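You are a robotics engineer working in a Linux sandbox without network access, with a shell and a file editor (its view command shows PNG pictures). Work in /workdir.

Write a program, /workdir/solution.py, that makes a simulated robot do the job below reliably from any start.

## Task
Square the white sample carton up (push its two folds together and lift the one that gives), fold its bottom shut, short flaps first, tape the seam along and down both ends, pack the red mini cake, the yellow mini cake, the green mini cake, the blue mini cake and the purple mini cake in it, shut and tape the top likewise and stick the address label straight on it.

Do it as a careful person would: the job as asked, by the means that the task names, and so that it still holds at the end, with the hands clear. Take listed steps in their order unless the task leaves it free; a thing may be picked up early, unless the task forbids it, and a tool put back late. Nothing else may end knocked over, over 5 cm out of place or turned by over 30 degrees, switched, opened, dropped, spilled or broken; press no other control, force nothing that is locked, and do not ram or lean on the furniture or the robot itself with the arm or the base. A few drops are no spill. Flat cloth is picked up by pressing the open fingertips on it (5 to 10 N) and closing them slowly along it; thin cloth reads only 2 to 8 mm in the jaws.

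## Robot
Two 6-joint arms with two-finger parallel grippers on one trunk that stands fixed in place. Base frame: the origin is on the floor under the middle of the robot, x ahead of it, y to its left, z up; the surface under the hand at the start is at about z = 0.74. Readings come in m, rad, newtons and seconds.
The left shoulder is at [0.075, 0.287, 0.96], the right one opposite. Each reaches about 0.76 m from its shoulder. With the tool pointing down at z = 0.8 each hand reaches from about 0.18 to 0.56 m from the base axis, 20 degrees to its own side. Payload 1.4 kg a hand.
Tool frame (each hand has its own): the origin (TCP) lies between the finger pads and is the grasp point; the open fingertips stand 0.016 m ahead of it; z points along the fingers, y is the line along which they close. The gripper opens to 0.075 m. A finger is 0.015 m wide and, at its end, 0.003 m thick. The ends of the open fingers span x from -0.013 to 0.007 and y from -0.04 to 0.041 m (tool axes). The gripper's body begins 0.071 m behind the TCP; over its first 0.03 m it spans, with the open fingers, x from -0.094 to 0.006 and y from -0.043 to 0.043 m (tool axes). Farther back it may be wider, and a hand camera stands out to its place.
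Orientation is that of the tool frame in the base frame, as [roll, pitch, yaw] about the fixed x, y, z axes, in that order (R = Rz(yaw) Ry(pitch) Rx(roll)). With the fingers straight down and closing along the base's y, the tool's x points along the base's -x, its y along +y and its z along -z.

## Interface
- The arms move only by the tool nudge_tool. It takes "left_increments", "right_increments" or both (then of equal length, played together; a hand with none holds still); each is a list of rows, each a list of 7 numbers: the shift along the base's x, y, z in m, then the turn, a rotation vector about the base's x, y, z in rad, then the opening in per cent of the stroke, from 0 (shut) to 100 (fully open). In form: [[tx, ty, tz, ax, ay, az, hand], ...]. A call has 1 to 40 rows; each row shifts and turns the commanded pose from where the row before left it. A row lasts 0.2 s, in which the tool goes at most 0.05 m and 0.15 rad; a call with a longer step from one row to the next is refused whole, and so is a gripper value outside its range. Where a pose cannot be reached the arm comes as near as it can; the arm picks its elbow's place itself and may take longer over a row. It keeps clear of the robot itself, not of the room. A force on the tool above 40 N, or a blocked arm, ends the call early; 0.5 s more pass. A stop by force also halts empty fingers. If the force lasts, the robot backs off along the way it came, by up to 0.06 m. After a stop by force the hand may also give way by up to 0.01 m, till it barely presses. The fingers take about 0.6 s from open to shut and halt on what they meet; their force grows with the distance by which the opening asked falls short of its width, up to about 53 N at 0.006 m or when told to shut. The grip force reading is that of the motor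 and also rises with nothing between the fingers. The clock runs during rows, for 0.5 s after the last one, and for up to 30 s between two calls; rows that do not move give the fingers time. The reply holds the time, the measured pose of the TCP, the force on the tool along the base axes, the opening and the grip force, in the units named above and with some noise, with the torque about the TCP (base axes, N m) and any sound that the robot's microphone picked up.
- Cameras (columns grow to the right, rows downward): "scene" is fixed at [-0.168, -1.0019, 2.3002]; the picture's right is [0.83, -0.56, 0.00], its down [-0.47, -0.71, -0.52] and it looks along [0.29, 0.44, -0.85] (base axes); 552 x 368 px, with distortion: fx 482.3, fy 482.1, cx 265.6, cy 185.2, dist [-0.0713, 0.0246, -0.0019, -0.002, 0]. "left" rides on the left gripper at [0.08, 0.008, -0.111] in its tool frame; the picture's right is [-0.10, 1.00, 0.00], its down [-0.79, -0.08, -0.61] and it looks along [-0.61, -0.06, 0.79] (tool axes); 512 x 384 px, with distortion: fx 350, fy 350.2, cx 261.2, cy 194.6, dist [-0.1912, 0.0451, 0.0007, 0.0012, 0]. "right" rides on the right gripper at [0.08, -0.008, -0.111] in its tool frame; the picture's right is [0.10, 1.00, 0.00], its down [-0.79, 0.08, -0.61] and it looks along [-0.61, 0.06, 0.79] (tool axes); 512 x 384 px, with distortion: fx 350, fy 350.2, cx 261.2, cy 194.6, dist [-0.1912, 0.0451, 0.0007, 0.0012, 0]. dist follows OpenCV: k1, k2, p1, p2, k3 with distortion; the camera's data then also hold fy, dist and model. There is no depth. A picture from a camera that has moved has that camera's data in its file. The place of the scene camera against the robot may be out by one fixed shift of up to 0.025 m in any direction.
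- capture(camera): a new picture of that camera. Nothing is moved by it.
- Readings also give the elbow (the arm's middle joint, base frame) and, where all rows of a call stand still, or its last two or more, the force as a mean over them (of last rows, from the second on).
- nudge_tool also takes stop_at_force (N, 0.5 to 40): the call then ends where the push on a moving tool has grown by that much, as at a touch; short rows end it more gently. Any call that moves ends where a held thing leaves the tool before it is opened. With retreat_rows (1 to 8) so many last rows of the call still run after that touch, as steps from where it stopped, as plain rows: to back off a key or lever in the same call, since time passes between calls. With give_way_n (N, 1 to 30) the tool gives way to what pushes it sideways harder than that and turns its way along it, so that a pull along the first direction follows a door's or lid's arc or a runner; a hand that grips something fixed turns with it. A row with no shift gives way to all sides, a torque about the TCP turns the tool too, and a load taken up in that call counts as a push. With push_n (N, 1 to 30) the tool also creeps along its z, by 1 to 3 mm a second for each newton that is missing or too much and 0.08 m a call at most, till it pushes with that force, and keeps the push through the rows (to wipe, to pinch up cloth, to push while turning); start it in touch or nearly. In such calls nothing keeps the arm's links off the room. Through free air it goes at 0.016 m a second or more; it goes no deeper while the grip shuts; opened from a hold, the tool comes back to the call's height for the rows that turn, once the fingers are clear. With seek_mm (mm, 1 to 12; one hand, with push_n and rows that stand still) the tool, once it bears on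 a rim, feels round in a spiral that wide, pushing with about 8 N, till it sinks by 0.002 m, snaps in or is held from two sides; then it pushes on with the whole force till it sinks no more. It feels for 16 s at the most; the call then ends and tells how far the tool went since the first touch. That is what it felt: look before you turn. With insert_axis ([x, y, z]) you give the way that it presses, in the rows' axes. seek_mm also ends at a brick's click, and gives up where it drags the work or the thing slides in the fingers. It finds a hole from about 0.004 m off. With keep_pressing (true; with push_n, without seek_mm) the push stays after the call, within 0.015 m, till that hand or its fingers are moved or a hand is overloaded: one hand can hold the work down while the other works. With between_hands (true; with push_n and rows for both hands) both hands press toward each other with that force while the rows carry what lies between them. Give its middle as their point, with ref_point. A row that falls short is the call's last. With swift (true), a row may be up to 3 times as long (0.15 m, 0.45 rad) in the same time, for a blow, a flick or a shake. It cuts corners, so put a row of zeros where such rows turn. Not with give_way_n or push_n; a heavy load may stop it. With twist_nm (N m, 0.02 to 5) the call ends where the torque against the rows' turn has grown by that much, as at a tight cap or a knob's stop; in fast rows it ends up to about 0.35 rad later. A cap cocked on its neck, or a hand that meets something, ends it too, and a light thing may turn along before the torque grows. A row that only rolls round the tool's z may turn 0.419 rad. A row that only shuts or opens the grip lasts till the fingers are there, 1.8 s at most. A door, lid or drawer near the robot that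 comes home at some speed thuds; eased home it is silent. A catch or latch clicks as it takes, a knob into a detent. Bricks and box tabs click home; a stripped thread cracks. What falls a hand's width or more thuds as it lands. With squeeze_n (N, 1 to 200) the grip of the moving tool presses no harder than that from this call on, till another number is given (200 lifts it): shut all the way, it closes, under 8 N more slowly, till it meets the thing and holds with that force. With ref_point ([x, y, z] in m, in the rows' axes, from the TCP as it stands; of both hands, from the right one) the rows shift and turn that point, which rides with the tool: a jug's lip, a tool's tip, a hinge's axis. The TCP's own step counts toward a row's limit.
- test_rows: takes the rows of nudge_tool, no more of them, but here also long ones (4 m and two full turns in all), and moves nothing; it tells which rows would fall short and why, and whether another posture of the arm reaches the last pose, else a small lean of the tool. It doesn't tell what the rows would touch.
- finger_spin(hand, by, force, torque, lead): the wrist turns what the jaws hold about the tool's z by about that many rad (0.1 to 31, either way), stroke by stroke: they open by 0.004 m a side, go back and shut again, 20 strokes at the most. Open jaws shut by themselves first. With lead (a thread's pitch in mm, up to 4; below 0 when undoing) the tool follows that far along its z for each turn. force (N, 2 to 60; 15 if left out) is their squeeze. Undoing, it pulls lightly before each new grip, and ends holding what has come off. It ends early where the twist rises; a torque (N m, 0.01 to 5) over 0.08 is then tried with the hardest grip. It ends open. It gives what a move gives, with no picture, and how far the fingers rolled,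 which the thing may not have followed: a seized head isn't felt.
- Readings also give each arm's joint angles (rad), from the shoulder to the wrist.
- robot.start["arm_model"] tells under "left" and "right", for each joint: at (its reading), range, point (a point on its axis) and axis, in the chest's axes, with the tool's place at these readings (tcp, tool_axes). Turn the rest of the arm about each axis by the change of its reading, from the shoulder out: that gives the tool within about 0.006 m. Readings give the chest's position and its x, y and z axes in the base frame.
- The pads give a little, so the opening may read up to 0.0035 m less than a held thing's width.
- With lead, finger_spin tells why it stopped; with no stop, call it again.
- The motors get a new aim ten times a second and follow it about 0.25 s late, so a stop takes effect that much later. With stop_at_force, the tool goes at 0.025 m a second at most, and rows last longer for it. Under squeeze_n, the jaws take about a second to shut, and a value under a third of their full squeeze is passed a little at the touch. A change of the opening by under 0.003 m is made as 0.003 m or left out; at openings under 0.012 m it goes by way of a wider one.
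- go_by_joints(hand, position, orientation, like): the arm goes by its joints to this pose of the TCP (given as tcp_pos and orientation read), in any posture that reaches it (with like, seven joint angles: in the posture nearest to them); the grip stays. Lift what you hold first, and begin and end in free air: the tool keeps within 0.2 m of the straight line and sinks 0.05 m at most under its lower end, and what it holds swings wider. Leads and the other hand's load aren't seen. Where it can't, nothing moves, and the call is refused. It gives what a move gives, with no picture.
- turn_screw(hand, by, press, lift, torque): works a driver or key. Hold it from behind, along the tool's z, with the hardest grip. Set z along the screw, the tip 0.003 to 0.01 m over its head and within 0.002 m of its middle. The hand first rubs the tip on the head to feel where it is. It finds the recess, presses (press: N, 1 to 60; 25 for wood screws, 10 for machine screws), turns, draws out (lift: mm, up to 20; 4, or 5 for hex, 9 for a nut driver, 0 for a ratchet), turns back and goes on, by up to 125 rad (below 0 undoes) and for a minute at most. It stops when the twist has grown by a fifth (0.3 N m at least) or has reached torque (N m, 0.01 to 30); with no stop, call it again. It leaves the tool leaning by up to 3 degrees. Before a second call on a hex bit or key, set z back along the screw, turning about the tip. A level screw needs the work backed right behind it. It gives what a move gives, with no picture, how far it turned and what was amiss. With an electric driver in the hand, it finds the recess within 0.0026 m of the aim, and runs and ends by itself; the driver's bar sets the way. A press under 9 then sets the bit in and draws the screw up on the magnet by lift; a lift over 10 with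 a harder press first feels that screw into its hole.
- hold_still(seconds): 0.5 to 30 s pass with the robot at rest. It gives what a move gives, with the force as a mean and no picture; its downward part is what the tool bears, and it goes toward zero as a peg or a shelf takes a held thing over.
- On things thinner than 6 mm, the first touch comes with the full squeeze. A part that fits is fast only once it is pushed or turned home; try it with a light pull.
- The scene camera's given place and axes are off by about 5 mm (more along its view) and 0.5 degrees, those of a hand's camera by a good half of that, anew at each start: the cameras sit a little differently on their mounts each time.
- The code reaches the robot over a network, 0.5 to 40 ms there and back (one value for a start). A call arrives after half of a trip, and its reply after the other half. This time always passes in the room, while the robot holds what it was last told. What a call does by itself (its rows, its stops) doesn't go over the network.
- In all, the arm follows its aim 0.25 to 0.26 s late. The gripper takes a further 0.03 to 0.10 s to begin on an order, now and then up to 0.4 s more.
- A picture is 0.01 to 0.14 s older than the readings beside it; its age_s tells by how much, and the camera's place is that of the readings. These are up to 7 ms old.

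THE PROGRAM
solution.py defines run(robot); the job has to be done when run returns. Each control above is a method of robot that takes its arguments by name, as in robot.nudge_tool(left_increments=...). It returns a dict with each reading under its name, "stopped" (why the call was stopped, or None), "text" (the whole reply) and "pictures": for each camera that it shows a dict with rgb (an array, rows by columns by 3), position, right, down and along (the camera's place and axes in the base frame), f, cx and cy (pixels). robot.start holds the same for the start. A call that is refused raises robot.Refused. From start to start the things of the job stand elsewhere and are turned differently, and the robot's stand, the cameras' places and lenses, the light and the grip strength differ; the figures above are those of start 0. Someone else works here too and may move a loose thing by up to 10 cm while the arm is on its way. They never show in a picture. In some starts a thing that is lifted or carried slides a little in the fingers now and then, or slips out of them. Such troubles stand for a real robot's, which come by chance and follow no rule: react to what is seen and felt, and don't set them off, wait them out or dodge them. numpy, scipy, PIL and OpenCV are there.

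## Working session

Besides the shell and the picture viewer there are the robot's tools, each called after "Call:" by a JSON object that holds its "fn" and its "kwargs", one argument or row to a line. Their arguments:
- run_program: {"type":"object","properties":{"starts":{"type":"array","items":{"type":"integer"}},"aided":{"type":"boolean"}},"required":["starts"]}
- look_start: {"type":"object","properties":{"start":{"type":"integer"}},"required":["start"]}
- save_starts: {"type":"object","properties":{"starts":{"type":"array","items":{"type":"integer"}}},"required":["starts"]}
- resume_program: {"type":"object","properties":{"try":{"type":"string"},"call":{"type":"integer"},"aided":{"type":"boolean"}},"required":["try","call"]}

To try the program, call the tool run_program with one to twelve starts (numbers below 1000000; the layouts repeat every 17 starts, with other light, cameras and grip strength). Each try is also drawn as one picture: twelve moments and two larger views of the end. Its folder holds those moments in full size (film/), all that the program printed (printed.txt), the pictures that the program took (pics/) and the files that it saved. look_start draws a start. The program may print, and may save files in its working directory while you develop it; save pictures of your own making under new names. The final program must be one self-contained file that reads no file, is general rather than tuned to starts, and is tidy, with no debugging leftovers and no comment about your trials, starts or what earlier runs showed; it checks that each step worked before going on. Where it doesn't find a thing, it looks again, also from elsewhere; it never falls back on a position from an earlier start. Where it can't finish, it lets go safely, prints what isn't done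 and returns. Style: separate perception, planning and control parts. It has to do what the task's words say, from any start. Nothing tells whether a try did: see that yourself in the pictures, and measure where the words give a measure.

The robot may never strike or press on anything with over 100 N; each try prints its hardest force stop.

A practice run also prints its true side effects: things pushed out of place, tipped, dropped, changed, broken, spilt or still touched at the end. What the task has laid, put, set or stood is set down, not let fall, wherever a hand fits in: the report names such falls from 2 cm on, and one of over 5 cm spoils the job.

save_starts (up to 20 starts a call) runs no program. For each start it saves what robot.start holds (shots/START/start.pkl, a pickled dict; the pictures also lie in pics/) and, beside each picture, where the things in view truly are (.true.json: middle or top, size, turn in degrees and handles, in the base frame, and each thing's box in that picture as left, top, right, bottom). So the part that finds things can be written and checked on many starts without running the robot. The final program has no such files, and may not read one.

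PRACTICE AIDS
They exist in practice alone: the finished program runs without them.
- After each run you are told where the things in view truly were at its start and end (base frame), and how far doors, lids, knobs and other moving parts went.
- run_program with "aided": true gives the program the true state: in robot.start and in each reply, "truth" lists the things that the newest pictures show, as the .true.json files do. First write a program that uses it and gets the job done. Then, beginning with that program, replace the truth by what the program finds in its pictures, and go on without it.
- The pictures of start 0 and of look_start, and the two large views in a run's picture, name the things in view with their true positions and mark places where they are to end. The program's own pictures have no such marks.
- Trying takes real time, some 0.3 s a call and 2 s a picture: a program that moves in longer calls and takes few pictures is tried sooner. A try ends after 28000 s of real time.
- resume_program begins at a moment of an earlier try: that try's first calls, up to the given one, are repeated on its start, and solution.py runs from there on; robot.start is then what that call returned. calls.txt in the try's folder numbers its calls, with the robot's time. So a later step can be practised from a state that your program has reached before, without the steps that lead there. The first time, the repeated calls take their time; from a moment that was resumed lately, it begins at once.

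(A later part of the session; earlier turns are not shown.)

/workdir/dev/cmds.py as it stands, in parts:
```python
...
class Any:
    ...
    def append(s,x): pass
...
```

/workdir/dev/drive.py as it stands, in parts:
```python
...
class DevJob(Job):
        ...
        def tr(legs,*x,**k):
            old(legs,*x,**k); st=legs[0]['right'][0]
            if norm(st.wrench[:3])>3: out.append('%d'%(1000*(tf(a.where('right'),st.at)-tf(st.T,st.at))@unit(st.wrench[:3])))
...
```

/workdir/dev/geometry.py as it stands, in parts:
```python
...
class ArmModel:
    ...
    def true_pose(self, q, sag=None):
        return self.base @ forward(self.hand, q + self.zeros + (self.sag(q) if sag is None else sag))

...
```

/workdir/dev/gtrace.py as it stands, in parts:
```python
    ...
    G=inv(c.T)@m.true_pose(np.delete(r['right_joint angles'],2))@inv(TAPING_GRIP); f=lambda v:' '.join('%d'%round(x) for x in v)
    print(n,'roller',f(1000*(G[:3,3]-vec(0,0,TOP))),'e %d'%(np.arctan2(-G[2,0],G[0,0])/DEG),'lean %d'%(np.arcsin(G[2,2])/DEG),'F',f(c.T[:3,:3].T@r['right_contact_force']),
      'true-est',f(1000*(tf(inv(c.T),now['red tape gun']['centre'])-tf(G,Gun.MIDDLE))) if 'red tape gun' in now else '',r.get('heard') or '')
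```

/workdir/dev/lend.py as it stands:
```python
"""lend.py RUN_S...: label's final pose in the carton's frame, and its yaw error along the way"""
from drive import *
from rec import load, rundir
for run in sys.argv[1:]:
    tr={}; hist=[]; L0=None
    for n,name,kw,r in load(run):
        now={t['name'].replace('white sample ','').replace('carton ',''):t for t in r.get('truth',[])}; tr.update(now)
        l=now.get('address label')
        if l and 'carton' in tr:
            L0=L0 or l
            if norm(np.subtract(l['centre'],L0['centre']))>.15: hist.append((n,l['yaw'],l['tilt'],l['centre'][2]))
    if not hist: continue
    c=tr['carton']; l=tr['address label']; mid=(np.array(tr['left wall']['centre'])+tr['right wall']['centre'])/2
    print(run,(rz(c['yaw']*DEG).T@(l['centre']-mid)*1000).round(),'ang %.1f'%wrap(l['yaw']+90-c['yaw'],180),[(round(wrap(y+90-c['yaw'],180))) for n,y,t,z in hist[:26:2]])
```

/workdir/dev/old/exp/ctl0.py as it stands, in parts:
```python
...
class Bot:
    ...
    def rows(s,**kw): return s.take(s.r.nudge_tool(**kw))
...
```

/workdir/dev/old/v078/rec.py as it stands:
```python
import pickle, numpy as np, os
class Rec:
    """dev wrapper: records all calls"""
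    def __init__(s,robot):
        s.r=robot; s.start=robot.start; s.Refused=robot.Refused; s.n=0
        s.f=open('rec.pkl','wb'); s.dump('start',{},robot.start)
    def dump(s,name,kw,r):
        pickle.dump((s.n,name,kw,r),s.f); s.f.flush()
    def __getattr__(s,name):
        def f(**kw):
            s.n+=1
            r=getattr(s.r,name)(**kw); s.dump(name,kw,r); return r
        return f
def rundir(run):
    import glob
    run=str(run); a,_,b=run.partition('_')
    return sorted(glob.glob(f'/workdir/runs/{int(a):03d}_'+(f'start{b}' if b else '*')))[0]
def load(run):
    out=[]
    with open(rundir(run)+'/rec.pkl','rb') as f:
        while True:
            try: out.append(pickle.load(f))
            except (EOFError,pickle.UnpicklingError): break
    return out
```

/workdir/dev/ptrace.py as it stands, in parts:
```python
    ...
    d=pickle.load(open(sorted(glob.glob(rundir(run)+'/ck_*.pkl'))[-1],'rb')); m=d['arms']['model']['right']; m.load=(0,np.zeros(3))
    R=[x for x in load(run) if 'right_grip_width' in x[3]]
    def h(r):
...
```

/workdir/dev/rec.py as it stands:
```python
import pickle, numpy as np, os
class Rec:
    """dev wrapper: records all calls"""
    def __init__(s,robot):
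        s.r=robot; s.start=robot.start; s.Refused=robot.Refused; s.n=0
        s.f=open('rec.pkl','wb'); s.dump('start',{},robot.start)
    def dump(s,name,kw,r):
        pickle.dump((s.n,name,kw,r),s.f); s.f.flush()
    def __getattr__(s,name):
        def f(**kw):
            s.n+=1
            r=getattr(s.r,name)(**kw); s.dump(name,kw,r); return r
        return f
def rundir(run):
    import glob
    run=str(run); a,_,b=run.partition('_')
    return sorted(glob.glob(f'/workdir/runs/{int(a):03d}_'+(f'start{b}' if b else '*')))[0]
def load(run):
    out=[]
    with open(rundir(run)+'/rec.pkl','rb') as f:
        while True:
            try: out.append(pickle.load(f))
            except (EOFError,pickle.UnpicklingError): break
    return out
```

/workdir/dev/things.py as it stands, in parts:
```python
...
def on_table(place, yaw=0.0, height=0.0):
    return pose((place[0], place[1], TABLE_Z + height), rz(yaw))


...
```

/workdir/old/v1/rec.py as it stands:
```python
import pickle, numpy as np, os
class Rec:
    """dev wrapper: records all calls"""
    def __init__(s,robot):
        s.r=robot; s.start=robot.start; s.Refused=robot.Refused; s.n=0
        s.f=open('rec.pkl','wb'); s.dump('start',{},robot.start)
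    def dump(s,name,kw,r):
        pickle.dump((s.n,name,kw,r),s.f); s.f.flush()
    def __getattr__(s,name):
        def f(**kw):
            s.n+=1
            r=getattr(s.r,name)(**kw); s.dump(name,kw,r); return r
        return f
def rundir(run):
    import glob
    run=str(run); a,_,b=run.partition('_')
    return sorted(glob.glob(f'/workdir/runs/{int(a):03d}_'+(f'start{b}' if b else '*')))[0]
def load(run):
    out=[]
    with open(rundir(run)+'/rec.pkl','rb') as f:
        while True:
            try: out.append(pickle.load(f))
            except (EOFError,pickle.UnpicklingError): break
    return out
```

```bash
awk 'NR%10==1' /tmp/mem.txt | cut -c1-100; cd /workdir/dev; grep -H "TROUBLE\|TEXT\|MOVED" ../runs/085*/log.txt | cut -c17-220; ./py lend.py 85_256 85_257 85_260 85_267 85_271; cat slip.py; cat tr.sh; cat trace.py
```

```text
10:18:21 Mem: 3984 351 3302 13 566 3633 1 1.79 1.73 1.29 1/127 12551
10:23:22 Mem: 3984 1972 1687 13 561 2012 25 2.65 3.12 2.00 1/159 12681
10:28:22 Mem: 3984 1985 1754 13 480 1998 25 0.57 1.55 1.62 2/158 12752
10:33:22 Mem: 3984 1743 2056 13 421 2241 21 0.33 0.82 1.28 2/153 12835
10:38:22 Mem: 3984 1768 2120 13 332 2216 21 0.37 0.47 0.99 3/153 12906
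10:43:23 Mem: 3984 1773 2132 13 316 2211 21 0.23 0.50 0.88 2/153 12978
10:48:23 Mem: 3984 1773 2083 13 366 2211 21 0.47 0.43 0.74 2/152 13049
10:53:23 Mem: 3984 1777 2114 13 332 2207 21 0.19 0.35 0.62 2/153 13120
10:58:23 Mem: 3984 1787 2113 13 324 2197 21 0.12 0.23 0.49 2/153 13192
11:03:23 Mem: 3984 1782 2165 13 278 2202 21 0.02 0.10 0.36 2/151 13262
11:08:24 Mem: 3984 955 3013 13 256 3028 9 0.06 0.11 0.29 2/139 13371
11:13:24 Mem: 3984 583 3430 13 190 3401 5 0.01 0.05 0.21 1/132 13454
t255/log.txt:TROUBLE 103 the fingertip has slipped off the fold < upend:173 square:136 buckle:98 on_fold:61 confirm:21
t255/log.txt:TROUBLE 141 the fingertip has slipped off the fold < upend:173 square:136 buckle:98 on_fold:61 confirm:21
t255/log.txt:TROUBLE 177 the fingertip has slipped off the fold < upend:173 square:136 buckle:98 on_fold:61 confirm:21
t255/log.txt:TROUBLE 207 the fingertip has slipped off the fold < upend:173 square:136 buckle:98 on_fold:61 confirm:21
t255/log.txt:TROUBLE 248 the fingertip has slipped off the fold < upend:173 square:136 buckle:98 on_fold:61 confirm:21
t255/log.txt:TROUBLE 275 the fingertip has slipped off the fold < upend:173 square:136 buckle:98 on_fold:61 confirm:21
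t256/log.txt:TEXT 265 heard: rip
t256/log.txt:TEXT 266 heard: rip
t256/log.txt:TEXT 271 heard: rip
t256/log.txt:TEXT 272 heard: rip
t256/log.txt:TEXT 273 heard: rip, rip
t256/log.txt:TEXT 277 heard: rip
t256/log.txt:TEXT 278 heard: rip, rip
t256/log.txt:TEXT 279 heard: rip
t256/log.txt:TEXT 280 heard: rip
t256/log.txt:TEXT 285 heard: rip
t256/log.txt:TEXT 286 heard: rip
t256/log.txt:TEXT 288 heard: rip
t256/log.txt:TEXT 290 heard: snap
t256/log.txt:TEXT 670 heard: rip
t256/log.txt:TEXT 671 heard: rip
t256/log.txt:TEXT 672 heard: rip
t256/log.txt:TEXT 676 heard: rip
t256/log.txt:TEXT 677 heard: rip
t256/log.txt:TEXT 678 heard: rip, rip
t256/log.txt:TEXT 682 heard: rip
t256/log.txt:TEXT 683 heard: rip
t256/log.txt:TEXT 684 heard: rip
t256/log.txt:TEXT 685 heard: rip
t256/log.txt:TEXT 690 heard: rip
t256/log.txt:TEXT 693 heard: rip
t256/log.txt:TEXT 695 heard: snap
t257/log.txt:TROUBLE 101 the carton has not opened < upend:173 square:136 buckle:103 confirm:21
t257/log.txt:TROUBLE 143 the carton has not opened < upend:173 square:136 buckle:103 confirm:21
t257/log.txt:TROUBLE 173 the fingertip has slipped off the fold < upend:173 square:136 buckle:98 on_fold:61 confirm:21
t257/log.txt:TEXT 296 stopped in row 2 (right hand): the held thing left the tool; the commanded pose is now the measured one
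t257/log.txt:TEXT 380 heard: rip
t257/log.txt:TEXT 381 heard: rip
t257/log.txt:TEXT 383 heard: rip
t257/log.txt:TEXT 386 heard: rip
t257/log.txt:TEXT 387 heard: rip
t257/log.txt:TEXT 388 heard: rip
t257/log.txt:TEXT 392 heard: rip
t257/log.txt:TEXT 393 heard: rip, rip
t257/log.txt:TEXT 394 heard: rip
t257/log.txt:TEXT 395 heard: rip
t257/log.txt:TEXT 400 heard: rip
t257/log.txt:TEXT 403 heard: rip
t257/log.txt:TEXT 405 heard: snap
t257/log.txt:TROUBLE 449 the carton has not tipped over < turn_over:178 lay_down:168 confirm:21
t257/log.txt:TEXT 791 heard: rip
t257/log.txt:TEXT 792 heard: rip
t257/log.txt:TEXT 797 heard: rip
t257/log.txt:TROUBLE 797 the tape gun has lost touch with the carton < close:287 tape:90 tape:340 roll:329 confirm:21
t257/log.txt:TEXT 799 heard: snap
t257/log.txt:TEXT 843 heard: rip
t257/log.txt:TEXT 844 heard: rip
t257/log.txt:TEXT 849 heard: rip
t257/log.txt:TEXT 850 heard: rip
t257/log.txt:TEXT 851 heard: rip, rip
t257/log.txt:TEXT 855 heard: rip
t257/log.txt:TEXT 856 heard: rip
t257/log.txt:TEXT 857 heard: rip
t257/log.txt:TEXT 859 heard: rip
t257/log.txt:TEXT 863 heard: rip
t257/log.txt:TEXT 864 heard: rip
t257/log.txt:TEXT 866 heard: rip
t257/log.txt:TEXT 868 heard: snap
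t260/log.txt:TEXT 285 heard: rip
t260/log.txt:TEXT 286 heard: rip
t260/log.txt:TEXT 287 heard: rip
t260/log.txt:TEXT 291 heard: rip
t260/log.txt:TEXT 292 heard: rip
t260/log.txt:TEXT 293 heard: rip
t260/log.txt:TEXT 297 heard: rip
t260/log.txt:TEXT 298 heard: rip
t260/log.txt:TEXT 299 heard: rip
t260/log.txt:TEXT 301 heard: rip
t260/log.txt:TEXT 305 heard: rip
t260/log.txt:TEXT 306 heard: rip
t260/log.txt:TEXT 308 heard: rip
t260/log.txt:TEXT 310 heard: snap
t260/log.txt:TEXT 645 heard: rip
t260/log.txt:TEXT 646 heard: rip
t260/log.txt:TEXT 647 heard: rip
t260/log.txt:TEXT 651 heard: rip
t260/log.txt:TEXT 652 heard: rip
t260/log.txt:TEXT 653 heard: rip, rip
t260/log.txt:TEXT 657 heard: rip
t260/log.txt:TEXT 658 heard: rip, rip
t260/log.txt:TEXT 659 heard: rip
t260/log.txt:TEXT 660 heard: rip
t260/log.txt:TEXT 665 heard: rip
t260/log.txt:TEXT 668 heard: rip
t260/log.txt:TEXT 670 heard: snap
t267/log.txt:TEXT 303 heard: rip
t267/log.txt:TEXT 306 heard: rip
t267/log.txt:TEXT 309 heard: rip
t267/log.txt:TEXT 310 heard: rip, rip
t267/log.txt:TEXT 314 heard: rip
t267/log.txt:TEXT 315 heard: rip, rip
t267/log.txt:TEXT 316 heard: rip
t267/log.txt:TEXT 317 heard: rip
t267/log.txt:TEXT 322 heard: rip
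t267/log.txt:TEXT 323 heard: rip
t267/log.txt:TEXT 325 heard: rip
t267/log.txt:TEXT 327 heard: snap
t267/log.txt:TEXT 669 heard: rip
t267/log.txt:TEXT 670 heard: rip
t267/log.txt:TEXT 675 heard: rip
t267/log.txt:TEXT 676 heard: rip
t267/log.txt:TEXT 677 heard: rip
t267/log.txt:TEXT 681 heard: rip, rip
t267/log.txt:TEXT 682 heard: rip
t267/log.txt:TEXT 683 heard: rip
t267/log.txt:TEXT 684 heard: rip
t267/log.txt:TEXT 689 heard: rip
t267/log.txt:TEXT 691 heard: rip
t267/log.txt:TEXT 694 heard: snap
t271/log.txt:TEXT 191 stopped in row 2 (right hand): the held thing left the tool; the commanded pose is now the measured one
t271/log.txt:TEXT 284 heard: rip
t271/log.txt:TEXT 285 heard: rip
t271/log.txt:TEXT 286 heard: rip
t271/log.txt:TEXT 290 heard: rip
t271/log.txt:TEXT 291 heard: rip
t271/log.txt:TEXT 292 heard: rip
t271/log.txt:TEXT 295 heard: rip
t271/log.txt:TEXT 296 heard: rip, rip
t271/log.txt:TEXT 297 heard: rip
t271/log.txt:TEXT 298 heard: rip
t271/log.txt:TEXT 299 heard: rip
t271/log.txt:TEXT 304 heard: rip
t271/log.txt:TEXT 305 heard: rip
t271/log.txt:TEXT 307 heard: rip
t271/log.txt:TEXT 309 heard: snap
t271/log.txt:TROUBLE 624 there is no room or reach to take the tape gun < close:286 take_gun:228 require:104
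t271/log.txt:TEXT 686 heard: rip
t271/log.txt:TEXT 688 heard: rip
t271/log.txt:TEXT 692 heard: rip
t271/log.txt:TROUBLE 692 the tape gun has lost touch with the carton < close:287 tape:90 tape:340 roll:329 confirm:21
t271/log.txt:TEXT 694 heard: snap
t271/log.txt:TEXT 740 heard: rip
t271/log.txt:TEXT 741 heard: rip
t271/log.txt:TEXT 742 heard: rip
t271/log.txt:TEXT 746 heard: rip
t271/log.txt:TEXT 747 heard: rip
t271/log.txt:TEXT 748 heard: rip
t271/log.txt:TEXT 752 heard: rip, rip
t271/log.txt:TEXT 753 heard: rip, rip
t271/log.txt:TEXT 754 heard: rip
t271/log.txt:TEXT 755 heard: rip
t271/log.txt:TEXT 760 heard: rip
t271/log.txt:TEXT 763 heard: rip
t271/log.txt:TEXT 765 heard: snap
85_256 [-20.   2.  53.] ang 1.0 [2, 2, 2, 1, 1, 1, 1, 1, 1, 1, 1, 1, 1]
85_257 [-17.  -1.  53.] ang 1.0 [2, 2, 2, 1, 1, 1, 1, 1, 1, 1, 1, 1, 1]
85_260 [-21.   5.  53.] ang 1.0 [2, 2, 2, 1, 1, 1, 1, 1, 1, 1, 1, 1, 1]
85_267 [-20.   2.  53.] ang 2.0 [3, 3, 3, 2, 2, 2, 2, 2, 2, 2, 2, 2, 2]
85_271 [-15.  -0.  53.] ang 0.0 [1, 1, 1, 0, 0, 0, 0, 0, 0, 0, 0, 0, 0]
"""python slip.py RUN_S...: slip of closed tips on the carton's upper side, with the normal in the tool frame"""
from drive import *
from rec import load, rundir
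rows=[]
for run in sys.argv[1:]:
    d=pickle.load(open(sorted(glob.glob(rundir(run)+'/ck_*.pkl'))[-1],'rb')); M=d['arms']['model']; prev={}
    for m in M.values(): m.load=(0.,vec(0,0,0))
    for n,name,kw,r in load(run):
        if name!='nudge_tool': continue
        c=[t for t in r.get('truth',[]) if t['name']=='white sample carton']
        for h in SIDE:
            T=M[h].true_pose(np.delete(r[h+'_joint angles'],2)); p=tf(T,TIP); now=None
            if c and r[h+'_grip_width']<.002 and (abs(p[2]-.747)<.008 or abs(p[2]-.926)<.005 or abs(p[2]-.842)<.005):
                now=(n,tf(inv(pose(c[0]['centre'],rz(c[0]['yaw']*DEG))),p),T[2,:3],p)
                if prev.get(h) and abs(prev[h][3][2]-p[2])<.006 and h+'_increments' in kw:
                    cmd=norm(np.sum(kw[h+'_increments'],0)[:2])
                    if cmd>.008 and abs(now[1][0])<.25 and not(p[2]<.8 and -.14<now[1][0]<-.11): rows.append((h[0],run,n,prev[h][2].round(2),now[2].round(2),'z%.3f cmd %.0f slip %.0f'%(p[2],1000*cmd,1000*norm((now[1]-prev[h][1])[:2]))))
            prev[h]=now
for x in rows: print(*x)
#!/bin/bash
# tr.sh RUN_S A B [l|r|b]: compact trace
case ${4:-b} in r) H='s/l\*?\[[^]]*\] w[0-9]+ //';; l) H='s/r\*?\[[^]]*\] w[0-9]+ //';; *) H='';; esac
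/workdir/dev/py trace.py $1 $2 $3 | sed -E "$H; s/ z\[[^]]*\]//; s/ \/ [-0-9 ]*x\^/ ^/; s/LRNF //; s/yaw //; s/shear /s/; s/0\.([0-9]{2,3})/.\1/g; s/ \^-?0//; s/ 0 0 0 0//; s/ w0//g"
"""python trace.py RUN_START first last : per-call tips and true carton"""
from drive import *
from rec import load, rundir
run,a,b=sys.argv[1],int(sys.argv[2]),int(sys.argv[3])
cks=sorted(glob.glob(rundir(run)+'/ck_[0-9]*.pkl') or glob.glob('/workdir/runs/*_start%s/ck_*survey.pkl'%run.split('_')[1])); d=pickle.load(open(cks[-1],'rb')); M=d['arms']['model']
guess=None; tr={}
for m in M.values(): m.load=(0.,vec(0,0,0))
for n,name,kw,r in load(run):
    now={t['name'].replace('white sample ','').replace('carton ',''):t for t in r.get('truth',[])}; tr.update(now)
    if not a<=n<=b or name not in('nudge_tool','hold_still'): continue
    s=''
    try:
        c,e=truth_carton({**{k:t for k,t in tr.items() if k=='left wall' and not any(f in now for f in('left wall','right wall'))},**now})
        for k,t in tr.items():
            w=k.split()
            if w[-1]=='flap': c.flaps[(1 if w[1]=='top' else -1,int(w[0] in('front','back')),1 if w[0] in('right','front') else -1)]=t['now']*DEG
        if guess is None: guess=Carton(pose(R=lying(-PI/2) if abs(c.T[2,2])<.7 else rz(-PI/2)))
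        guess=c=relabel(c,guess); s=show(c).replace('at ','')+(' x^%.0f'%(np.arcsin(c.T[2,0])/DEG))
    except Exception as e: pass
    out='%d %s %s'%(n,' '.join('%s%s%s w%.0f'%(h[0],'*' if h+'_increments' in kw else '',(tf(M[h].true_pose(np.delete(r[h+'_joint angles'],2)),TIP)*1000).round().astype(int),1000*r[h+'_grip_width']) for h in SIDE),s)
    print(' '.join((out+' '+str(r['stopped'] or '')+' '+str(r.get('heard') or '')).split()).replace('[ ','[').replace(' ]',']'))
```

```bash
cd /workdir/dev; cat > btrace.py <<'E'
"""btrace.py RUN_S [v]: buckle attempts: tips in the true flat carton's frame"""
from drive import *
from rec import load, rundir
for run in [a for a in sys.argv[1:] if a!='v']:
    cks=sorted(glob.glob(rundir(run)+'/ck_[0-9]*.pkl') or glob.glob('/workdir/runs/*_start%s/ck_051*.pkl'%run.split('_')[1])); M=pickle.load(open(cks[0],'rb'))['arms']['model']; tr={}; rows=[]; on=False
    for n,name,kw,r in load(run):
        tr.update({t['name'].replace('white sample ','').replace('carton ',''):t for t in r.get('truth',[])})
        if name!='nudge_tool' or 'carton' not in tr: continue
        c=tr['carton']; F=inv(on_table(c['centre'],c['yaw']*DEG)); T={h:F@M[h].true_pose(np.delete(r[h+'_joint angles'],2)) for h in SIDE}; p={h:tf(T[h],TIP)*1000 for h in SIDE}
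        ang=tr.get('left wall',tr.get('right wall'))['now']
        if ang>80: break
        if p['left'][0]<-100 and p['left'][2]<12 and p['right'][2]<70 and r['right_grip_width']<.002 and abs(T['right'][0,2]+.42)<.2 and abs(T['right'][1,2])<.15:
            if 'v' in sys.argv: print(n,'L %.1f %.1f %.1f R %.1f %.1f %.1f'%(*p['left'],*p['right']),'tilt %.1f %.1f'%(np.arcsin(-T['right'][0,2])/DEG,np.arcsin(T['right'][1,2])/DEG),'c',c['centre'],c['yaw'],'a',ang,'F',(F[:3,:3]@r['right_contact_force']).round())
            else: rows.append('%s%.0f/%.1f%s'%('' if on else '\n%s %d: '%(run,n),p['right'][0],p['right'][2],'(%.0f)'%ang if ang>2.5 else ''))
            on=True
        else: on=False
    print(*rows,end='')
E
./py btrace.py 85_255 v | head -36;  ./py btrace.py 85_255 85_257 85_256 85_260 85_267 85_271 83_238 83_201 83_209 83_222 82_150 82_163 78_147 78_149 74_141 74_151 73_143 73_148 72_136 72_146
```

```text
96 L -139.6 0.4 7.9 R 306.0 7.4 8.0 tilt 24.9 -0.2 c [0.359, -0.163, 0.742] -87.0 a 2.0 F [-3. -3.  2.]
97 L -146.0 -3.7 -4.7 R 310.5 10.4 -4.0 tilt 24.1 0.4 c [0.359, -0.163, 0.742] -87.0 a 2.0 F [-3. -3.  4.]
98 L -135.6 -3.3 -4.7 R 290.1 4.0 -2.7 tilt 25.1 -1.1 c [0.359, -0.163, 0.742] -87.0 a 2.0 F [ 4.  7. -3.]
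99 L -135.6 -3.3 -4.7 R 289.5 6.1 1.3 tilt 25.2 -1.0 c [0.359, -0.163, 0.742] -87.0 a 2.0 F [ 4.  4. -2.]
100 L -135.6 -3.3 -4.7 R 291.1 6.3 3.4 tilt 25.3 -1.0 c [0.359, -0.163, 0.742] -87.0 a 2.0 F [ 5.  6. -2.]
101 L -121.2 1.7 -0.0 R 286.1 6.3 6.8 tilt 27.1 -1.2 c [0.359, -0.158, 0.743] -87.0 a 2.0 F [ 5.  4. -2.]
102 L -118.3 1.8 1.4 R 281.2 5.9 8.6 tilt 28.4 -1.1 c [0.359, -0.158, 0.743] -87.0 a 2.0 F [ 2. -2. -1.]
132 L -138.8 4.2 11.9 R 308.6 10.2 13.1 tilt 24.6 0.3 c [0.36, -0.149, 0.742] -78.0 a 2.0 F [-5. -4.  1.]
133 L -140.0 2.3 8.0 R 307.8 7.4 7.4 tilt 24.9 -0.2 c [0.36, -0.149, 0.742] -78.0 a 2.0 F [-7. -8.  2.]
134 L -146.3 -1.3 -5.0 R 309.5 8.9 -3.4 tilt 24.4 -0.2 c [0.36, -0.149, 0.742] -78.0 a 2.0 F [-1. -1.  6.]
135 L -138.7 -2.3 -3.8 R 292.7 4.6 -3.7 tilt 24.7 -0.7 c [0.36, -0.149, 0.742] -78.0 a 2.0 F [-1. -1. -0.]
136 L -138.4 -2.0 -3.6 R 291.4 6.0 -0.2 tilt 25.0 -1.0 c [0.36, -0.149, 0.742] -78.0 a 2.0 F [ 4.  4. -2.]
137 L -138.4 -2.0 -3.6 R 292.0 8.9 3.5 tilt 25.0 -0.8 c [0.36, -0.149, 0.742] -78.0 a 2.0 F [ 6.  6. -1.]
138 L -138.4 -2.0 -3.6 R 292.3 7.1 1.5 tilt 25.0 -0.7 c [0.36, -0.149, 0.742] -78.0 a 2.0 F [ 5.  5. -2.]
139 L -138.4 -2.0 -3.6 R 292.0 7.5 3.0 tilt 25.1 -0.8 c [0.36, -0.149, 0.742] -78.0 a 2.0 F [ 6.  6. -1.]
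140 L -121.2 3.1 1.6 R 286.7 5.8 4.5 tilt 27.2 -1.3 c [0.359, -0.143, 0.742] -78.0 a 2.0 F [-0. -2.  0.]
171 L -137.9 2.0 9.0 R 309.7 5.9 6.5 tilt 24.8 -0.5 c [0.361, -0.161, 0.742] -81.0 a 2.0 F [ 1.  1. -0.]
172 L -145.8 -1.7 -4.9 R 312.1 8.5 -3.5 tilt 24.3 0.0 c [0.361, -0.161, 0.742] -81.0 a 2.0 F [-3. -4.  5.]
173 L -136.4 -0.9 -3.0 R 292.6 3.0 -2.3 tilt 24.9 -1.0 c [0.361, -0.161, 0.742] -81.0 a 2.0 F [ 7.  8. -2.]
174 L -136.4 -0.9 -3.0 R 292.9 5.6 3.3 tilt 24.9 -1.0 c [0.361, -0.161, 0.742] -81.0 a 2.0 F [ 7.  8. -3.]
175 L -136.4 -0.9 -3.0 R 292.6 7.2 5.9 tilt 25.0 -0.9 c [0.361, -0.161, 0.742] -81.0 a 2.0 F [ 6.  6. -2.]
176 L -121.9 3.4 3.1 R 280.4 5.1 10.2 tilt 28.0 -1.4 c [0.361, -0.158, 0.742] -81.0 a 2.0 F [ 6.  6. -2.]
199 L -137.8 -0.5 8.3 R 308.7 1.6 7.3 tilt 24.9 -0.0 c [0.361, -0.158, 0.742] -81.0 a 2.0 F [ 4.  4. -0.]
200 L -144.9 -2.1 -4.8 R 311.3 2.9 -4.0 tilt 24.6 0.2 c [0.361, -0.158, 0.742] -81.0 a 2.0 F [-0. -0.  6.]
201 L -134.0 -3.4 -4.2 R 295.2 -1.1 -2.6 tilt 24.9 -0.5 c [0.361, -0.158, 0.742] -81.0 a 2.0 F [ 4.  6. -1.]
202 L -134.0 -3.4 -4.2 R 291.7 0.6 0.6 tilt 25.1 -1.0 c [0.361, -0.158, 0.742] -81.0 a 2.0 F [ 4.  5. -1.]
203 L -134.0 -3.4 -4.2 R 293.6 1.9 3.1 tilt 25.0 -0.8 c [0.361, -0.158, 0.742] -81.0 a 2.0 F [ 4.  4. -1.]
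204 L -121.6 2.4 0.4 R 286.9 1.1 5.0 tilt 27.1 -1.0 c [0.36, -0.154, 0.742] -81.0 a 2.0 F [ 2.  1. -2.]
205 L -118.4 2.5 2.4 R 283.9 2.8 8.0 tilt 27.8 -1.0 c [0.36, -0.154, 0.743] -81.0 a 2.0 F [10. -1. -1.]
206 L -115.2 1.4 5.9 R 280.9 6.9 5.5 tilt 27.6 0.6 c [0.363, -0.155, 0.742] -81.0 a 2.0 F [19. -5.  1.]
241 L -138.8 1.8 7.4 R 309.1 5.1 8.4 tilt 24.9 -0.2 c [0.362, -0.161, 0.742] -80.0 a 2.0 F [1. 2. 0.]
242 L -145.7 -0.7 -5.5 R 310.9 6.8 -3.7 tilt 24.4 0.2 c [0.362, -0.161, 0.742] -80.0 a 2.0 F [2. 1. 6.]
243 L -135.6 -2.6 -4.1 R 295.8 3.8 -2.7 tilt 24.5 -0.2 c [0.362, -0.161, 0.742] -80.0 a 2.0 F [ 6.  7. -1.]
244 L -135.6 -2.6 -4.1 R 291.8 3.0 -1.2 tilt 25.1 -0.8 c [0.362, -0.161, 0.742] -80.0 a 2.0 F [ 0. -2. -1.]
245 L -135.6 -2.6 -4.1 R 292.5 5.4 1.2 tilt 25.1 -0.8 c [0.362, -0.161, 0.742] -80.0 a 2.0 F [ 5.  4. -2.]
246 L -135.6 -2.6 -4.1 R 292.8 5.2 2.8 tilt 25.0 -0.9 c [0.362, -0.161, 0.742] -80.0 a 2.0 F [ 5.  6. -1.]

85_255 96: 306/8.0 310/-4.0 290/-2.7 290/1.3 291/3.4 286/6.8 281/8.6 
85_255 132: 309/13.1 308/7.4 310/-3.4 293/-3.7 291/-0.2 292/3.5 292/1.5 292/3.0 287/4.5 
85_255 171: 310/6.5 312/-3.5 293/-2.3 293/3.3 293/5.9 280/10.2 
85_255 199: 309/7.3 311/-4.0 295/-2.6 292/0.6 294/3.1 287/5.0 284/8.0 281/5.5 
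85_255 241: 309/8.4 311/-3.7 296/-2.7 292/-1.2 293/1.2 293/2.8 288/4.4 
85_255 270: 310/7.7 313/-4.0 293/-3.5 294/4.0 287/7.5
85_257 90: 310/9.5 310/-1.3 295/0.3 292/3.7 293/5.2 290/4.5 286/5.1 283/3.4 283/4.0 283/13.2 
85_257 101: 285/11.0 290/9.6 290/9.7 289/4.5 
85_257 132: 310/6.3 310/-1.4 296/0.7 295/0.3 293/5.0 289/5.4 286/6.4 282/10.7 282/12.9 282/23.8 
85_257 143: 286/11.1 289/8.6 291/9.3 289/4.5 
85_257 166: 311/6.9 312/-1.0 295/2.1 294/5.4 296/7.8 290/11.1 287/11.8 
85_257 207: 308/5.8 310/-0.9 294/0.5 293/4.4 293/4.4 293/6.2 290/8.8 287/10.5(3) 283/14.8(4) 282/17.1(5) 280/35.3(11)
85_256 83: 308/9.4 309/-1.7 290/-0.5 291/3.9 292/5.6 288/8.7 285/9.3 280/12.0(3) 280/14.4(4) 279/32.4(10)
85_260 103: 306/7.3 308/-0.7 289/1.7 290/4.2 290/6.8 287/8.2 284/9.4 279/12.5(3) 279/18.5(5) 276/37.3(11)
85_267 118: 309/8.7 308/-2.9 291/-2.4 291/3.4 291/4.3 289/5.5 285/8.1(3) 282/5.7 282/7.1 283/14.1(5)
85_271 104: 312/9.4 314/-2.3 295/-1.0 295/2.4 295/5.0 289/8.5 286/10.4 284/8.6 284/9.4 284/14.8(4)
83_238 91: 308/7.1 313/-2.1 292/-1.2 293/5.0 287/8.2 283/9.3 279/10.3 280/10.9 279/23.4(7)
83_201 107: 310/6.1 311/-0.5 296/1.5 291/4.1 293/6.6 291/8.0 287/11.4(3) 282/9.1 282/10.0 282/19.6(5)
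83_209 105: 309/8.3 310/-2.9 292/-0.5 293/2.9 292/3.2 293/4.0 287/6.8 284/7.7 280/10.9(3) 280/18.0(5) 278/33.8(11)
83_222 84: 305/7.0 308/-0.4 293/1.4 291/4.4 291/5.5 290/7.6 290/5.5 287/8.5 284/10.1 280/11.9(3) 281/18.5(5) 278/34.2(10)
82_150 92: 307/5.8 308/-0.7 294/1.2 293/6.0 291/7.8 287/11.5(3) 282/9.7 281/12.3(3) 282/21.0(6)
82_163 106: 314/8.6 315/-1.3 297/0.5 297/4.4 297/6.6 292/11.3 289/10.7 
82_163 143: 314/8.7 314/-1.3 298/0.2 297/3.4 298/4.5 293/7.6 289/8.7 284/10.0(3) 284/17.2(5) 282/35.5(12)
78_147 104: 308/8.4 308/-0.9 291/1.4 291/5.0 291/6.7 289/8.7 286/10.5 281/12.4(3) 281/15.0(4) 280/28.1(8)
78_149 95: 310/7.1 313/-8.4 294/-6.8 293/-3.4 293/-1.7 288/0.9 284/4.5(3) 279/6.0(4) 280/9.5(5) 279/22.0(9)
74_141 104: 308/6.6 311/-1.4 293/-0.3 292/5.6 288/6.5 285/9.8(3) 280/13.0(4) 280/15.8(4) 279/28.5(9)
74_151 97: 311/8.1 312/-1.0 293/0.9 294/4.7 294/6.2 285/9.0 283/9.3 278/12.8(3) 277/17.9(5) 276/36.0(11)
73_143 80: 310/7.6 312/-3.6 293/-2.2 292/0.8 292/3.5 287/5.6 284/8.0(3) 281/6.0 280/7.2 281/20.1(7)
73_148 109: 306/7.3 310/-5.4 288/-4.0 290/0.7 290/2.5 286/4.5 283/6.6 280/7.4 281/7.7(3) 280/18.5(6)
72_136 92: 307/7.1 309/-1.6 291/0.2 291/2.0 291/7.2 292/6.5 292/5.9 287/7.9 284/10.9(3) 280/13.1(4) 281/13.8(4) 280/26.6(8)
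72_146 107: 314/7.8 314/-1.8 296/0.2 296/4.8 291/6.9 288/12.0(4) 283/13.7(4) 283/15.5(5) 281/33.2(11)
```

```bash
cd /workdir/dev; sed -i "s/if p\['left'\]\[0\]<-100 and p\['left'\]\[2\]<12 and p\['right'\]\[2\]<70 and r\['right_grip_width'\]<.002 and abs(T\['right'\]\[0,2\]+.42)<.2 and abs(T\['right'\]\[1,2\])<.15:/ok=p['left'][0]<-100 and p['left'][2]<12 and p['right'][2]<70 and r['right_grip_width']<.002 and abs(T['right'][0,2]+.42)<.2 and abs(T['right'][1,2])<.15\n        if ok or on:/; s/            on=True/            on=ok/" btrace.py; sed -i "s/%s%.0f\/%.1f%s'%(\(.*\),p\['right'\]\[0\],p\['right'\]\[2\],/%s%.0f\/%.1f%s'%(\1,p[H][0],p[H][2],/; s/^for run in .*/H='left' if 'l' in sys.argv else 'right'\nfor run in [a for a in sys.argv[1:] if len(a)>1]:/" btrace.py; ./py btrace.py 85_255; ./py btrace.py l 85_255 85_257 85_256 85_260 85_267 85_271 83_238 83_201 83_209 83_222 82_150 82_163 78_147 78_149 74_141 74_151 73_143 73_148 72_136 72_146; echo; ./py btrace.py 85_257 v | cut -c1-120
```

```text
85_255 96: 306/8.0 310/-4.0 290/-2.7 290/1.3 291/3.4 286/6.8 281/8.6 149/61.7 
85_255 132: 309/13.1 308/7.4 310/-3.4 293/-3.7 291/-0.2 292/3.5 292/1.5 292/3.0 287/4.5 249/24.2 
85_255 171: 310/6.5 312/-3.5 293/-2.3 293/3.3 293/5.9 280/10.2 232/29.3 
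85_255 199: 309/7.3 311/-4.0 295/-2.6 292/0.6 294/3.1 287/5.0 284/8.0 281/5.5 262/46.3 
85_255 241: 309/8.4 311/-3.7 296/-2.7 292/-1.2 293/1.2 293/2.8 288/4.4 250/25.9 
85_255 270: 310/7.7 313/-4.0 293/-3.5 294/4.0 287/7.5 210/26.5
85_255 96: -140/7.9 -146/-4.7 -136/-4.7 -136/-4.7 -136/-4.7 -121/-0.0 -118/1.4 -53/76.7 
85_255 132: -139/11.9 -140/8.0 -146/-5.0 -139/-3.8 -138/-3.6 -138/-3.6 -138/-3.6 -138/-3.6 -121/1.6 -61/33.3 
85_255 171: -138/9.0 -146/-4.9 -136/-3.0 -136/-3.0 -136/-3.0 -122/3.1 -80/31.6 
85_255 199: -138/8.3 -145/-4.8 -134/-4.2 -134/-4.2 -134/-4.2 -122/0.4 -118/2.4 -115/5.9 61/93.0 
85_255 241: -139/7.4 -146/-5.5 -136/-4.1 -136/-4.1 -136/-4.1 -136/-4.1 -121/0.7 -59/31.8 
85_255 270: -138/8.9 -145/-4.8 -134/-4.4 -134/-4.4 -122/-1.0 -103/28.6
85_257 90: -137/8.9 -141/-1.1 -129/-0.2 -129/-0.2 -129/-0.2 -119/1.8 -117/3.7 -113/6.3 -114/6.6 -114/7.5 -115/4.0 
85_257 101: -118/2.6 -120/2.0 -120/2.0 -135/10.2 -144/47.7 
85_257 132: -136/8.0 -139/-0.9 -130/0.5 -130/0.5 -130/0.5 -120/2.8 -116/3.6 -112/5.7 -113/5.2 -113/5.2 -113/3.9 
85_257 143: -117/2.5 -120/2.9 -120/2.7 -135/10.1 -145/49.6 
85_257 166: -133/9.9 -138/-0.6 -129/0.8 -130/0.9 -129/0.8 -120/3.0 -117/2.8 -84/76.3 
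85_257 207: -139/-0.3 -139/-1.5 -131/-0.4 -131/-0.4 -131/-0.4 -131/-0.4 -117/1.9 -114/3.4(3) -109/4.5(4) -109/4.4(5) -109/4.4(11) -112/2.1(36)
85_256 83: -138/9.2 -142/-1.5 -132/-0.8 -132/-0.8 -132/-0.8 -119/1.8 -116/2.4 -112/3.9(3) -112/3.9(4) -113/3.9(10) -115/1.7(38)
85_260 103: -140/5.0 -142/0.8 -132/2.1 -131/2.1 -131/2.1 -119/2.8 -116/3.6 -112/5.2(3) -112/4.7(5) -112/4.7(11) -115/3.5(36)
85_267 118: -139/8.7 -144/-0.9 -141/-0.0 -140/0.0 -134/0.2 -121/3.4 -119/4.2(3) -115/8.0 -115/7.7 -115/8.4(5) -118/4.2(33)
85_271 104: -135/7.0 -140/-3.9 -130/-1.0 -130/-1.0 -130/-1.0 -118/0.4 -114/1.3 -109/5.0 -110/4.3 -111/4.4(4) -114/2.4(31)
83_238 91: -137/7.7 -142/-3.2 -135/-2.4 -135/-2.4 -122/0.4 -119/1.9 -115/4.1 -115/4.1 -115/5.0(7) -119/2.2(36)
83_201 107: -137/9.2 -140/-0.8 -132/0.6 -132/0.6 -132/0.6 -119/2.3 -116/4.1(3) -113/6.7 -113/5.6 -113/6.8(5) -117/4.7(33)
83_209 105: -139/7.6 -141/-0.1 -133/1.0 -133/1.0 -133/1.0 -133/1.0 -119/0.8 -117/2.6 -113/4.7(3) -113/4.6(5) -113/4.6(11) -116/3.0(37)
83_222 84: -140/10.1 -142/-1.9 -138/-1.0 -138/-1.0 -138/-1.0 -138/-1.0 -138/-1.0 -121/-0.2 -117/0.5 -112/2.4(3) -112/1.9(5) -112/1.9(10) -116/0.8(36)
82_150 92: -138/9.3 -143/-2.3 -132/-1.0 -132/-1.0 -119/0.8 -117/2.0(3) -113/3.9 -114/3.3(3) -114/3.5(6) -117/2.1(36)
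82_163 106: -131/11.6 -134/-2.6 -130/-2.3 -130/-2.3 -130/-2.3 -116/0.6 -113/0.8 -63/60.6 
82_163 143: -133/6.7 -136/-3.2 -128/-2.2 -128/-2.2 -128/-2.2 -116/-2.3 -113/-0.6 -108/1.9(3) -108/1.9(5) -108/1.9(12) -112/-0.3(41)
78_147 104: -139/7.9 -141/-2.0 -133/-0.3 -133/-0.2 -133/-0.2 -120/1.3 -116/2.8 -112/4.7(3) -112/4.7(4) -112/4.7(8) -115/2.0(36)
78_149 95: -137/7.3 -141/-5.0 -130/-4.6 -130/-4.6 -130/-4.6 -119/-1.9 -117/-1.2(3) -113/1.2(4) -113/1.2(5) -113/1.2(9) -117/-1.0(43)
74_141 104: -139/6.9 -141/-1.5 -129/-0.1 -129/-0.1 -120/1.5 -117/3.3(3) -114/5.4(4) -114/4.5(4) -114/4.5(9) -117/2.8(36)
74_151 97: -136/8.4 -139/-2.3 -131/-1.8 -131/-1.8 -131/-1.8 -122/1.3 -119/2.0 -115/3.8(3) -115/4.3(5) -115/4.3(11) -119/1.4(36)
73_143 80: -137/8.2 -142/-2.6 -131/-1.4 -131/-1.4 -131/-1.4 -120/0.6 -117/2.2(3) -113/3.9 -113/3.9 -113/4.3(7) -117/2.1(34)
73_148 109: -140/8.9 -145/-4.1 -135/-3.2 -135/-3.2 -135/-3.2 -121/0.2 -118/1.5 -114/2.4 -114/2.4(3) -114/2.8(6) -118/0.8(37)
72_136 92: -139/8.6 -144/-3.7 -135/-2.4 -135/-2.4 -135/-2.4 -135/-2.4 -135/-2.4 -121/0.1 -118/1.3(3) -114/2.9(4) -114/2.9(4) -115/3.2(8) -118/1.5(34)
72_146 107: -134/8.1 -137/-2.6 -128/-1.9 -128/-1.9 -115/0.9 -113/1.5(4) -108/3.4(4) -108/3.9(5) -108/3.9(11) -110/0.4(40)
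90 L -136.9 2.5 8.9 R 309.5 0.5 9.5 tilt 24.8 -0.1 c [0.406, -0.193, 0.742] -86.0 a 2.0 F [-0. -0.  2.]
91 L -140.8 -3.2 -1.1 R 310.1 0.5 -1.3 tilt 24.6 -0.0 c [0.406, -0.193, 0.742] -86.0 a 2.0 F [7. 8. 5.]
92 L -128.9 -0.9 -0.2 R 294.8 -2.5 0.3 tilt 24.9 -0.4 c [0.406, -0.193, 0.742] -86.0 a 2.0 F [ 7.  6. -0.]
93 L -128.9 -0.9 -0.2 R 292.4 -0.7 3.7 tilt 25.2 -0.9 c [0.406, -0.193, 0.742] -86.0 a 2.0 F [ 5.  6. -1.]
94 L -128.9 -0.9 -0.2 R 293.1 2.5 5.2 tilt 25.1 -0.7 c [0.406, -0.193, 0.742] -86.0 a 2.0 F [ 6.  5. -1.]
95 L -119.5 1.8 1.8 R 289.6 1.1 4.5 tilt 26.5 -0.9 c [0.406, -0.189, 0.742] -86.0 a 2.0 F [ 2.  1. -1.]
96 L -117.0 1.8 3.7 R 286.1 -0.0 5.1 tilt 27.1 -1.2 c [0.406, -0.189, 0.742] -86.0 a 2.0 F [ 9. -3. -1.]
97 L -113.2 2.0 6.3 R 283.2 5.5 3.4 tilt 27.0 0.2 c [0.407, -0.19, 0.742] -86.0 a 2.0 F [25.  2. -1.]
98 L -113.6 1.9 6.6 R 282.5 4.5 4.0 tilt 26.5 1.8 c [0.41, -0.191, 0.743] -85.0 a 2.0 F [21.  1. -2.]
99 L -114.3 2.8 7.5 R 283.2 1.5 13.2 tilt 25.5 5.1 c [0.415, -0.193, 0.746] -83.0 a 2.0 F [22.  2. -3.]
100 L -114.6 2.0 4.0 R 278.3 1.9 81.1 tilt 21.8 6.7 c [0.413, -0.19, 0.764] -83.0 a 2.0 F [20.  5.  1.]
101 L -117.7 1.8 2.6 R 285.4 1.5 11.0 tilt 26.1 0.3 c [0.407, -0.191, 0.744] -86.0 a 2.1 F [10. -1.  1.]
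103 L -119.9 2.1 2.0 R 289.9 2.0 9.6 tilt 25.1 0.5 c [0.407, -0.191, 0.743] -86.0 a 2.1 F [-1. -2. -0.]
104 L -119.9 2.1 2.0 R 289.6 2.2 9.7 tilt 25.2 0.6 c [0.407, -0.191, 0.743] -86.0 a 2.1 F [-1. -2.  0.]
105 L -135.1 1.8 10.2 R 288.5 2.0 4.5 tilt 21.6 1.5 c [0.41, -0.211, 0.755] -86.0 a 2.1 F [ 1. -3. -0.]
106 L -144.2 10.4 47.7 R 285.8 3.5 10.1 tilt 24.8 0.8 c [0.401, -0.197, 0.744] -85.0 a 2.0 F [ 1. -2.  0.]
132 L -135.5 0.8 8.0 R 309.7 -2.0 6.3 tilt 25.1 -0.0 c [0.41, -0.191, 0.742] -90.0 a 2.0 F [-8. -8.  1.]
133 L -138.8 -1.6 -0.9 R 310.4 -0.9 -1.4 tilt 24.9 0.2 c [0.41, -0.191, 0.742] -90.0 a 2.0 F [1. 0. 7.]
134 L -130.4 -2.6 0.5 R 296.3 -3.3 0.7 tilt 24.7 -0.1 c [0.41, -0.191, 0.742] -90.0 a 2.0 F [4. 4. 1.]
135 L -130.4 -2.6 0.5 R 294.8 -3.4 0.3 tilt 25.0 -0.4 c [0.41, -0.191, 0.742] -90.0 a 2.0 F [ 5.  6. -0.]
136 L -130.4 -2.6 0.5 R 293.5 -0.9 5.0 tilt 25.2 -0.5 c [0.41, -0.191, 0.742] -90.0 a 2.0 F [ 6.  7. -2.]
137 L -119.9 -1.5 2.8 R 289.3 3.8 5.4 tilt 26.7 -1.3 c [0.41, -0.186, 0.742] -91.0 a 2.0 F [ 5.  4. -3.]
138 L -116.4 -2.0 3.6 R 285.5 3.1 6.4 tilt 27.2 -1.5 c [0.41, -0.186, 0.742] -91.0 a 2.0 F [15.  5. -3.]
139 L -112.4 -1.3 5.7 R 281.7 3.7 10.7 tilt 27.7 -1.6 c [0.41, -0.186, 0.744] -91.0 a 2.0 F [25.  4. -2.]
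140 L -112.6 -1.5 5.2 R 281.6 3.4 12.9 tilt 27.7 -1.6 c [0.41, -0.186, 0.744] -91.0 a 2.0 F [23.  2. -1.]
141 L -112.6 -1.5 5.2 R 281.8 4.6 23.8 tilt 27.6 -1.2 c [0.41, -0.186, 0.747] -91.0 a 2.0 F [21. -2. -2.]
142 L -113.0 -0.8 3.9 R 276.7 1.8 88.2 tilt 23.7 1.0 c [0.411, -0.183, 0.767] -90.0 a 2.1 F [20.  3.  2.]
143 L -116.7 -0.9 2.5 R 285.9 0.4 11.1 tilt 26.0 -1.9 c [0.409, -0.185, 0.744] -91.0 a 2.1 F [ 8. -1.  1.]
145 L -120.2 0.5 2.9 R 289.3 0.4 8.6 tilt 25.3 -1.8 c [0.408, -0.185, 0.743] -91.0 a 2.1 F [ 1. -1.  0.]
146 L -120.4 0.5 2.7 R 290.5 0.7 9.3 tilt 25.3 -1.7 c [0.408, -0.184, 0.743] -91.0 a 2.1 F [-1. -1. -1.]
147 L -135.3 -0.6 10.1 R 289.1 0.8 4.5 tilt 22.1 -0.8 c [0.41, -0.202, 0.755] -91.0 a 2.1 F [ 2. -2. -1.]
148 L -144.6 9.0 49.6 R 286.8 1.9 9.5 tilt 24.9 -1.3 c [0.402, -0.19, 0.745] -90.0 a 2.0 F [-0. -1. -1.]
166 L -133.3 -2.0 9.9 R 311.3 -4.2 6.9 tilt 24.9 -0.4 c [0.402, -0.19, 0.742] -90.0 a 2.0 F [-4. -3.  1.]
167 L -137.9 -3.9 -0.6 R 311.9 -3.5 -1.0 tilt 25.0 -0.5 c [0.402, -0.19, 0.742] -90.0 a 2.0 F [-0. -1.  4.]
168 L -128.9 -8.8 0.8 R 295.2 -5.5 2.1 tilt 25.0 -0.8 c [0.402, -0.19, 0.742] -90.0 a 2.0 F [ 4.  5. -1.]
169 L -129.6 -8.1 0.9 R 294.3 -3.3 5.4 tilt 25.2 -0.9 c [0.402, -0.19, 0.742] -90.0 a 2.0 F [ 3.  2. -1.]
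170 L -128.9 -8.8 0.8 R 296.5 -1.4 7.8 tilt 25.0 -0.6 c [0.402, -0.19, 0.742] -90.0 a 2.0 F [ 4.  5. -1.]
171 L -119.6 -3.9 3.0 R 289.7 -1.9 11.1 tilt 26.8 -1.0 c [0.402, -0.188, 0.742] -90.0 a 2.0 F [ 2. -1. -1.]
172 L -116.9 -4.1 2.8 R 287.2 -1.9 11.8 tilt 27.3 -1.1 c [0.402, -0.187, 0.742] -90.0 a 2.0 F [13.  4. -2.]
173 L -83.9 -13.7 76.3 R 98.5 -22.0 68.9 tilt 52.5 -7.2 c [0.402, -0.257, 0.742] -90.0 a 2.0 F [-5. -6.  3.]
207 L -138.7 -1.6 -0.3 R 308.2 0.4 5.8 tilt 25.3 -0.3 c [0.428, -0.237, 0.742] -102.0 a 2.0 F [-4. -3.  1.]
208 L -138.8 -2.0 -1.5 R 309.8 2.9 -0.9 tilt 25.0 0.1 c [0.428, -0.237, 0.742] -102.0 a 2.0 F [-4. -3.  6.]
209 L -130.6 -1.6 -0.4 R 294.5 0.1 0.5 tilt 24.8 -0.4 c [0.428, -0.237, 0.742] -102.0 a 2.0 F [ 3.  3. -0.]
210 L -130.6 -1.6 -0.4 R 292.9 -0.4 4.4 tilt 25.2 -0.8 c [0.428, -0.237, 0.742] -102.0 a 2.0 F [ 5.  6. -2.]
211 L -130.6 -1.6 -0.4 R 293.0 1.4 4.4 tilt 25.3 -0.8 c [0.428, -0.237, 0.742] -102.0 a 2.0 F [ 4.  5. -2.]
212 L -130.6 -1.6 -0.4 R 293.3 1.9 6.2 tilt 25.3 -0.8 c [0.428, -0.237, 0.742] -102.0 a 2.0 F [ 3.  4. -1.]
213 L -117.4 -0.0 1.9 R 290.1 0.5 8.8 tilt 27.0 -1.1 c [0.429, -0.232, 0.742] -102.0 a 2.0 F [ 7.  5. -3.]
214 L -113.9 0.0 3.4 R 286.7 0.3 10.5 tilt 27.3 -1.2 c [0.428, -0.232, 0.742] -102.0 a 2.8 F [ 5. -6.  1.]
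215 L -108.9 -1.4 4.5 R 282.6 0.7 14.8 tilt 28.1 -1.5 c [0.428, -0.232, 0.742] -102.0 a 4.1 F [22. -2. -0.]
216 L -109.0 -1.4 4.4 R 281.7 0.5 17.1 tilt 28.2 -1.7 c [0.428, -0.232, 0.742] -102.0 a 4.8 F [22.  1. -1.]
217 L -109.0 -1.4 4.4 R 280.1 -1.2 35.3 tilt 28.6 -1.8 c [0.428, -0.232, 0.742] -102.0 a 11.0 F [22. -1.  1.]
218 L -112.3 0.2 2.1 R 253.1 -1.5 102.5 tilt 27.1 -1.4 c [0.427, -0.232, 0.742] -102.0 a 36.3 F [16.  3.  4.]
```

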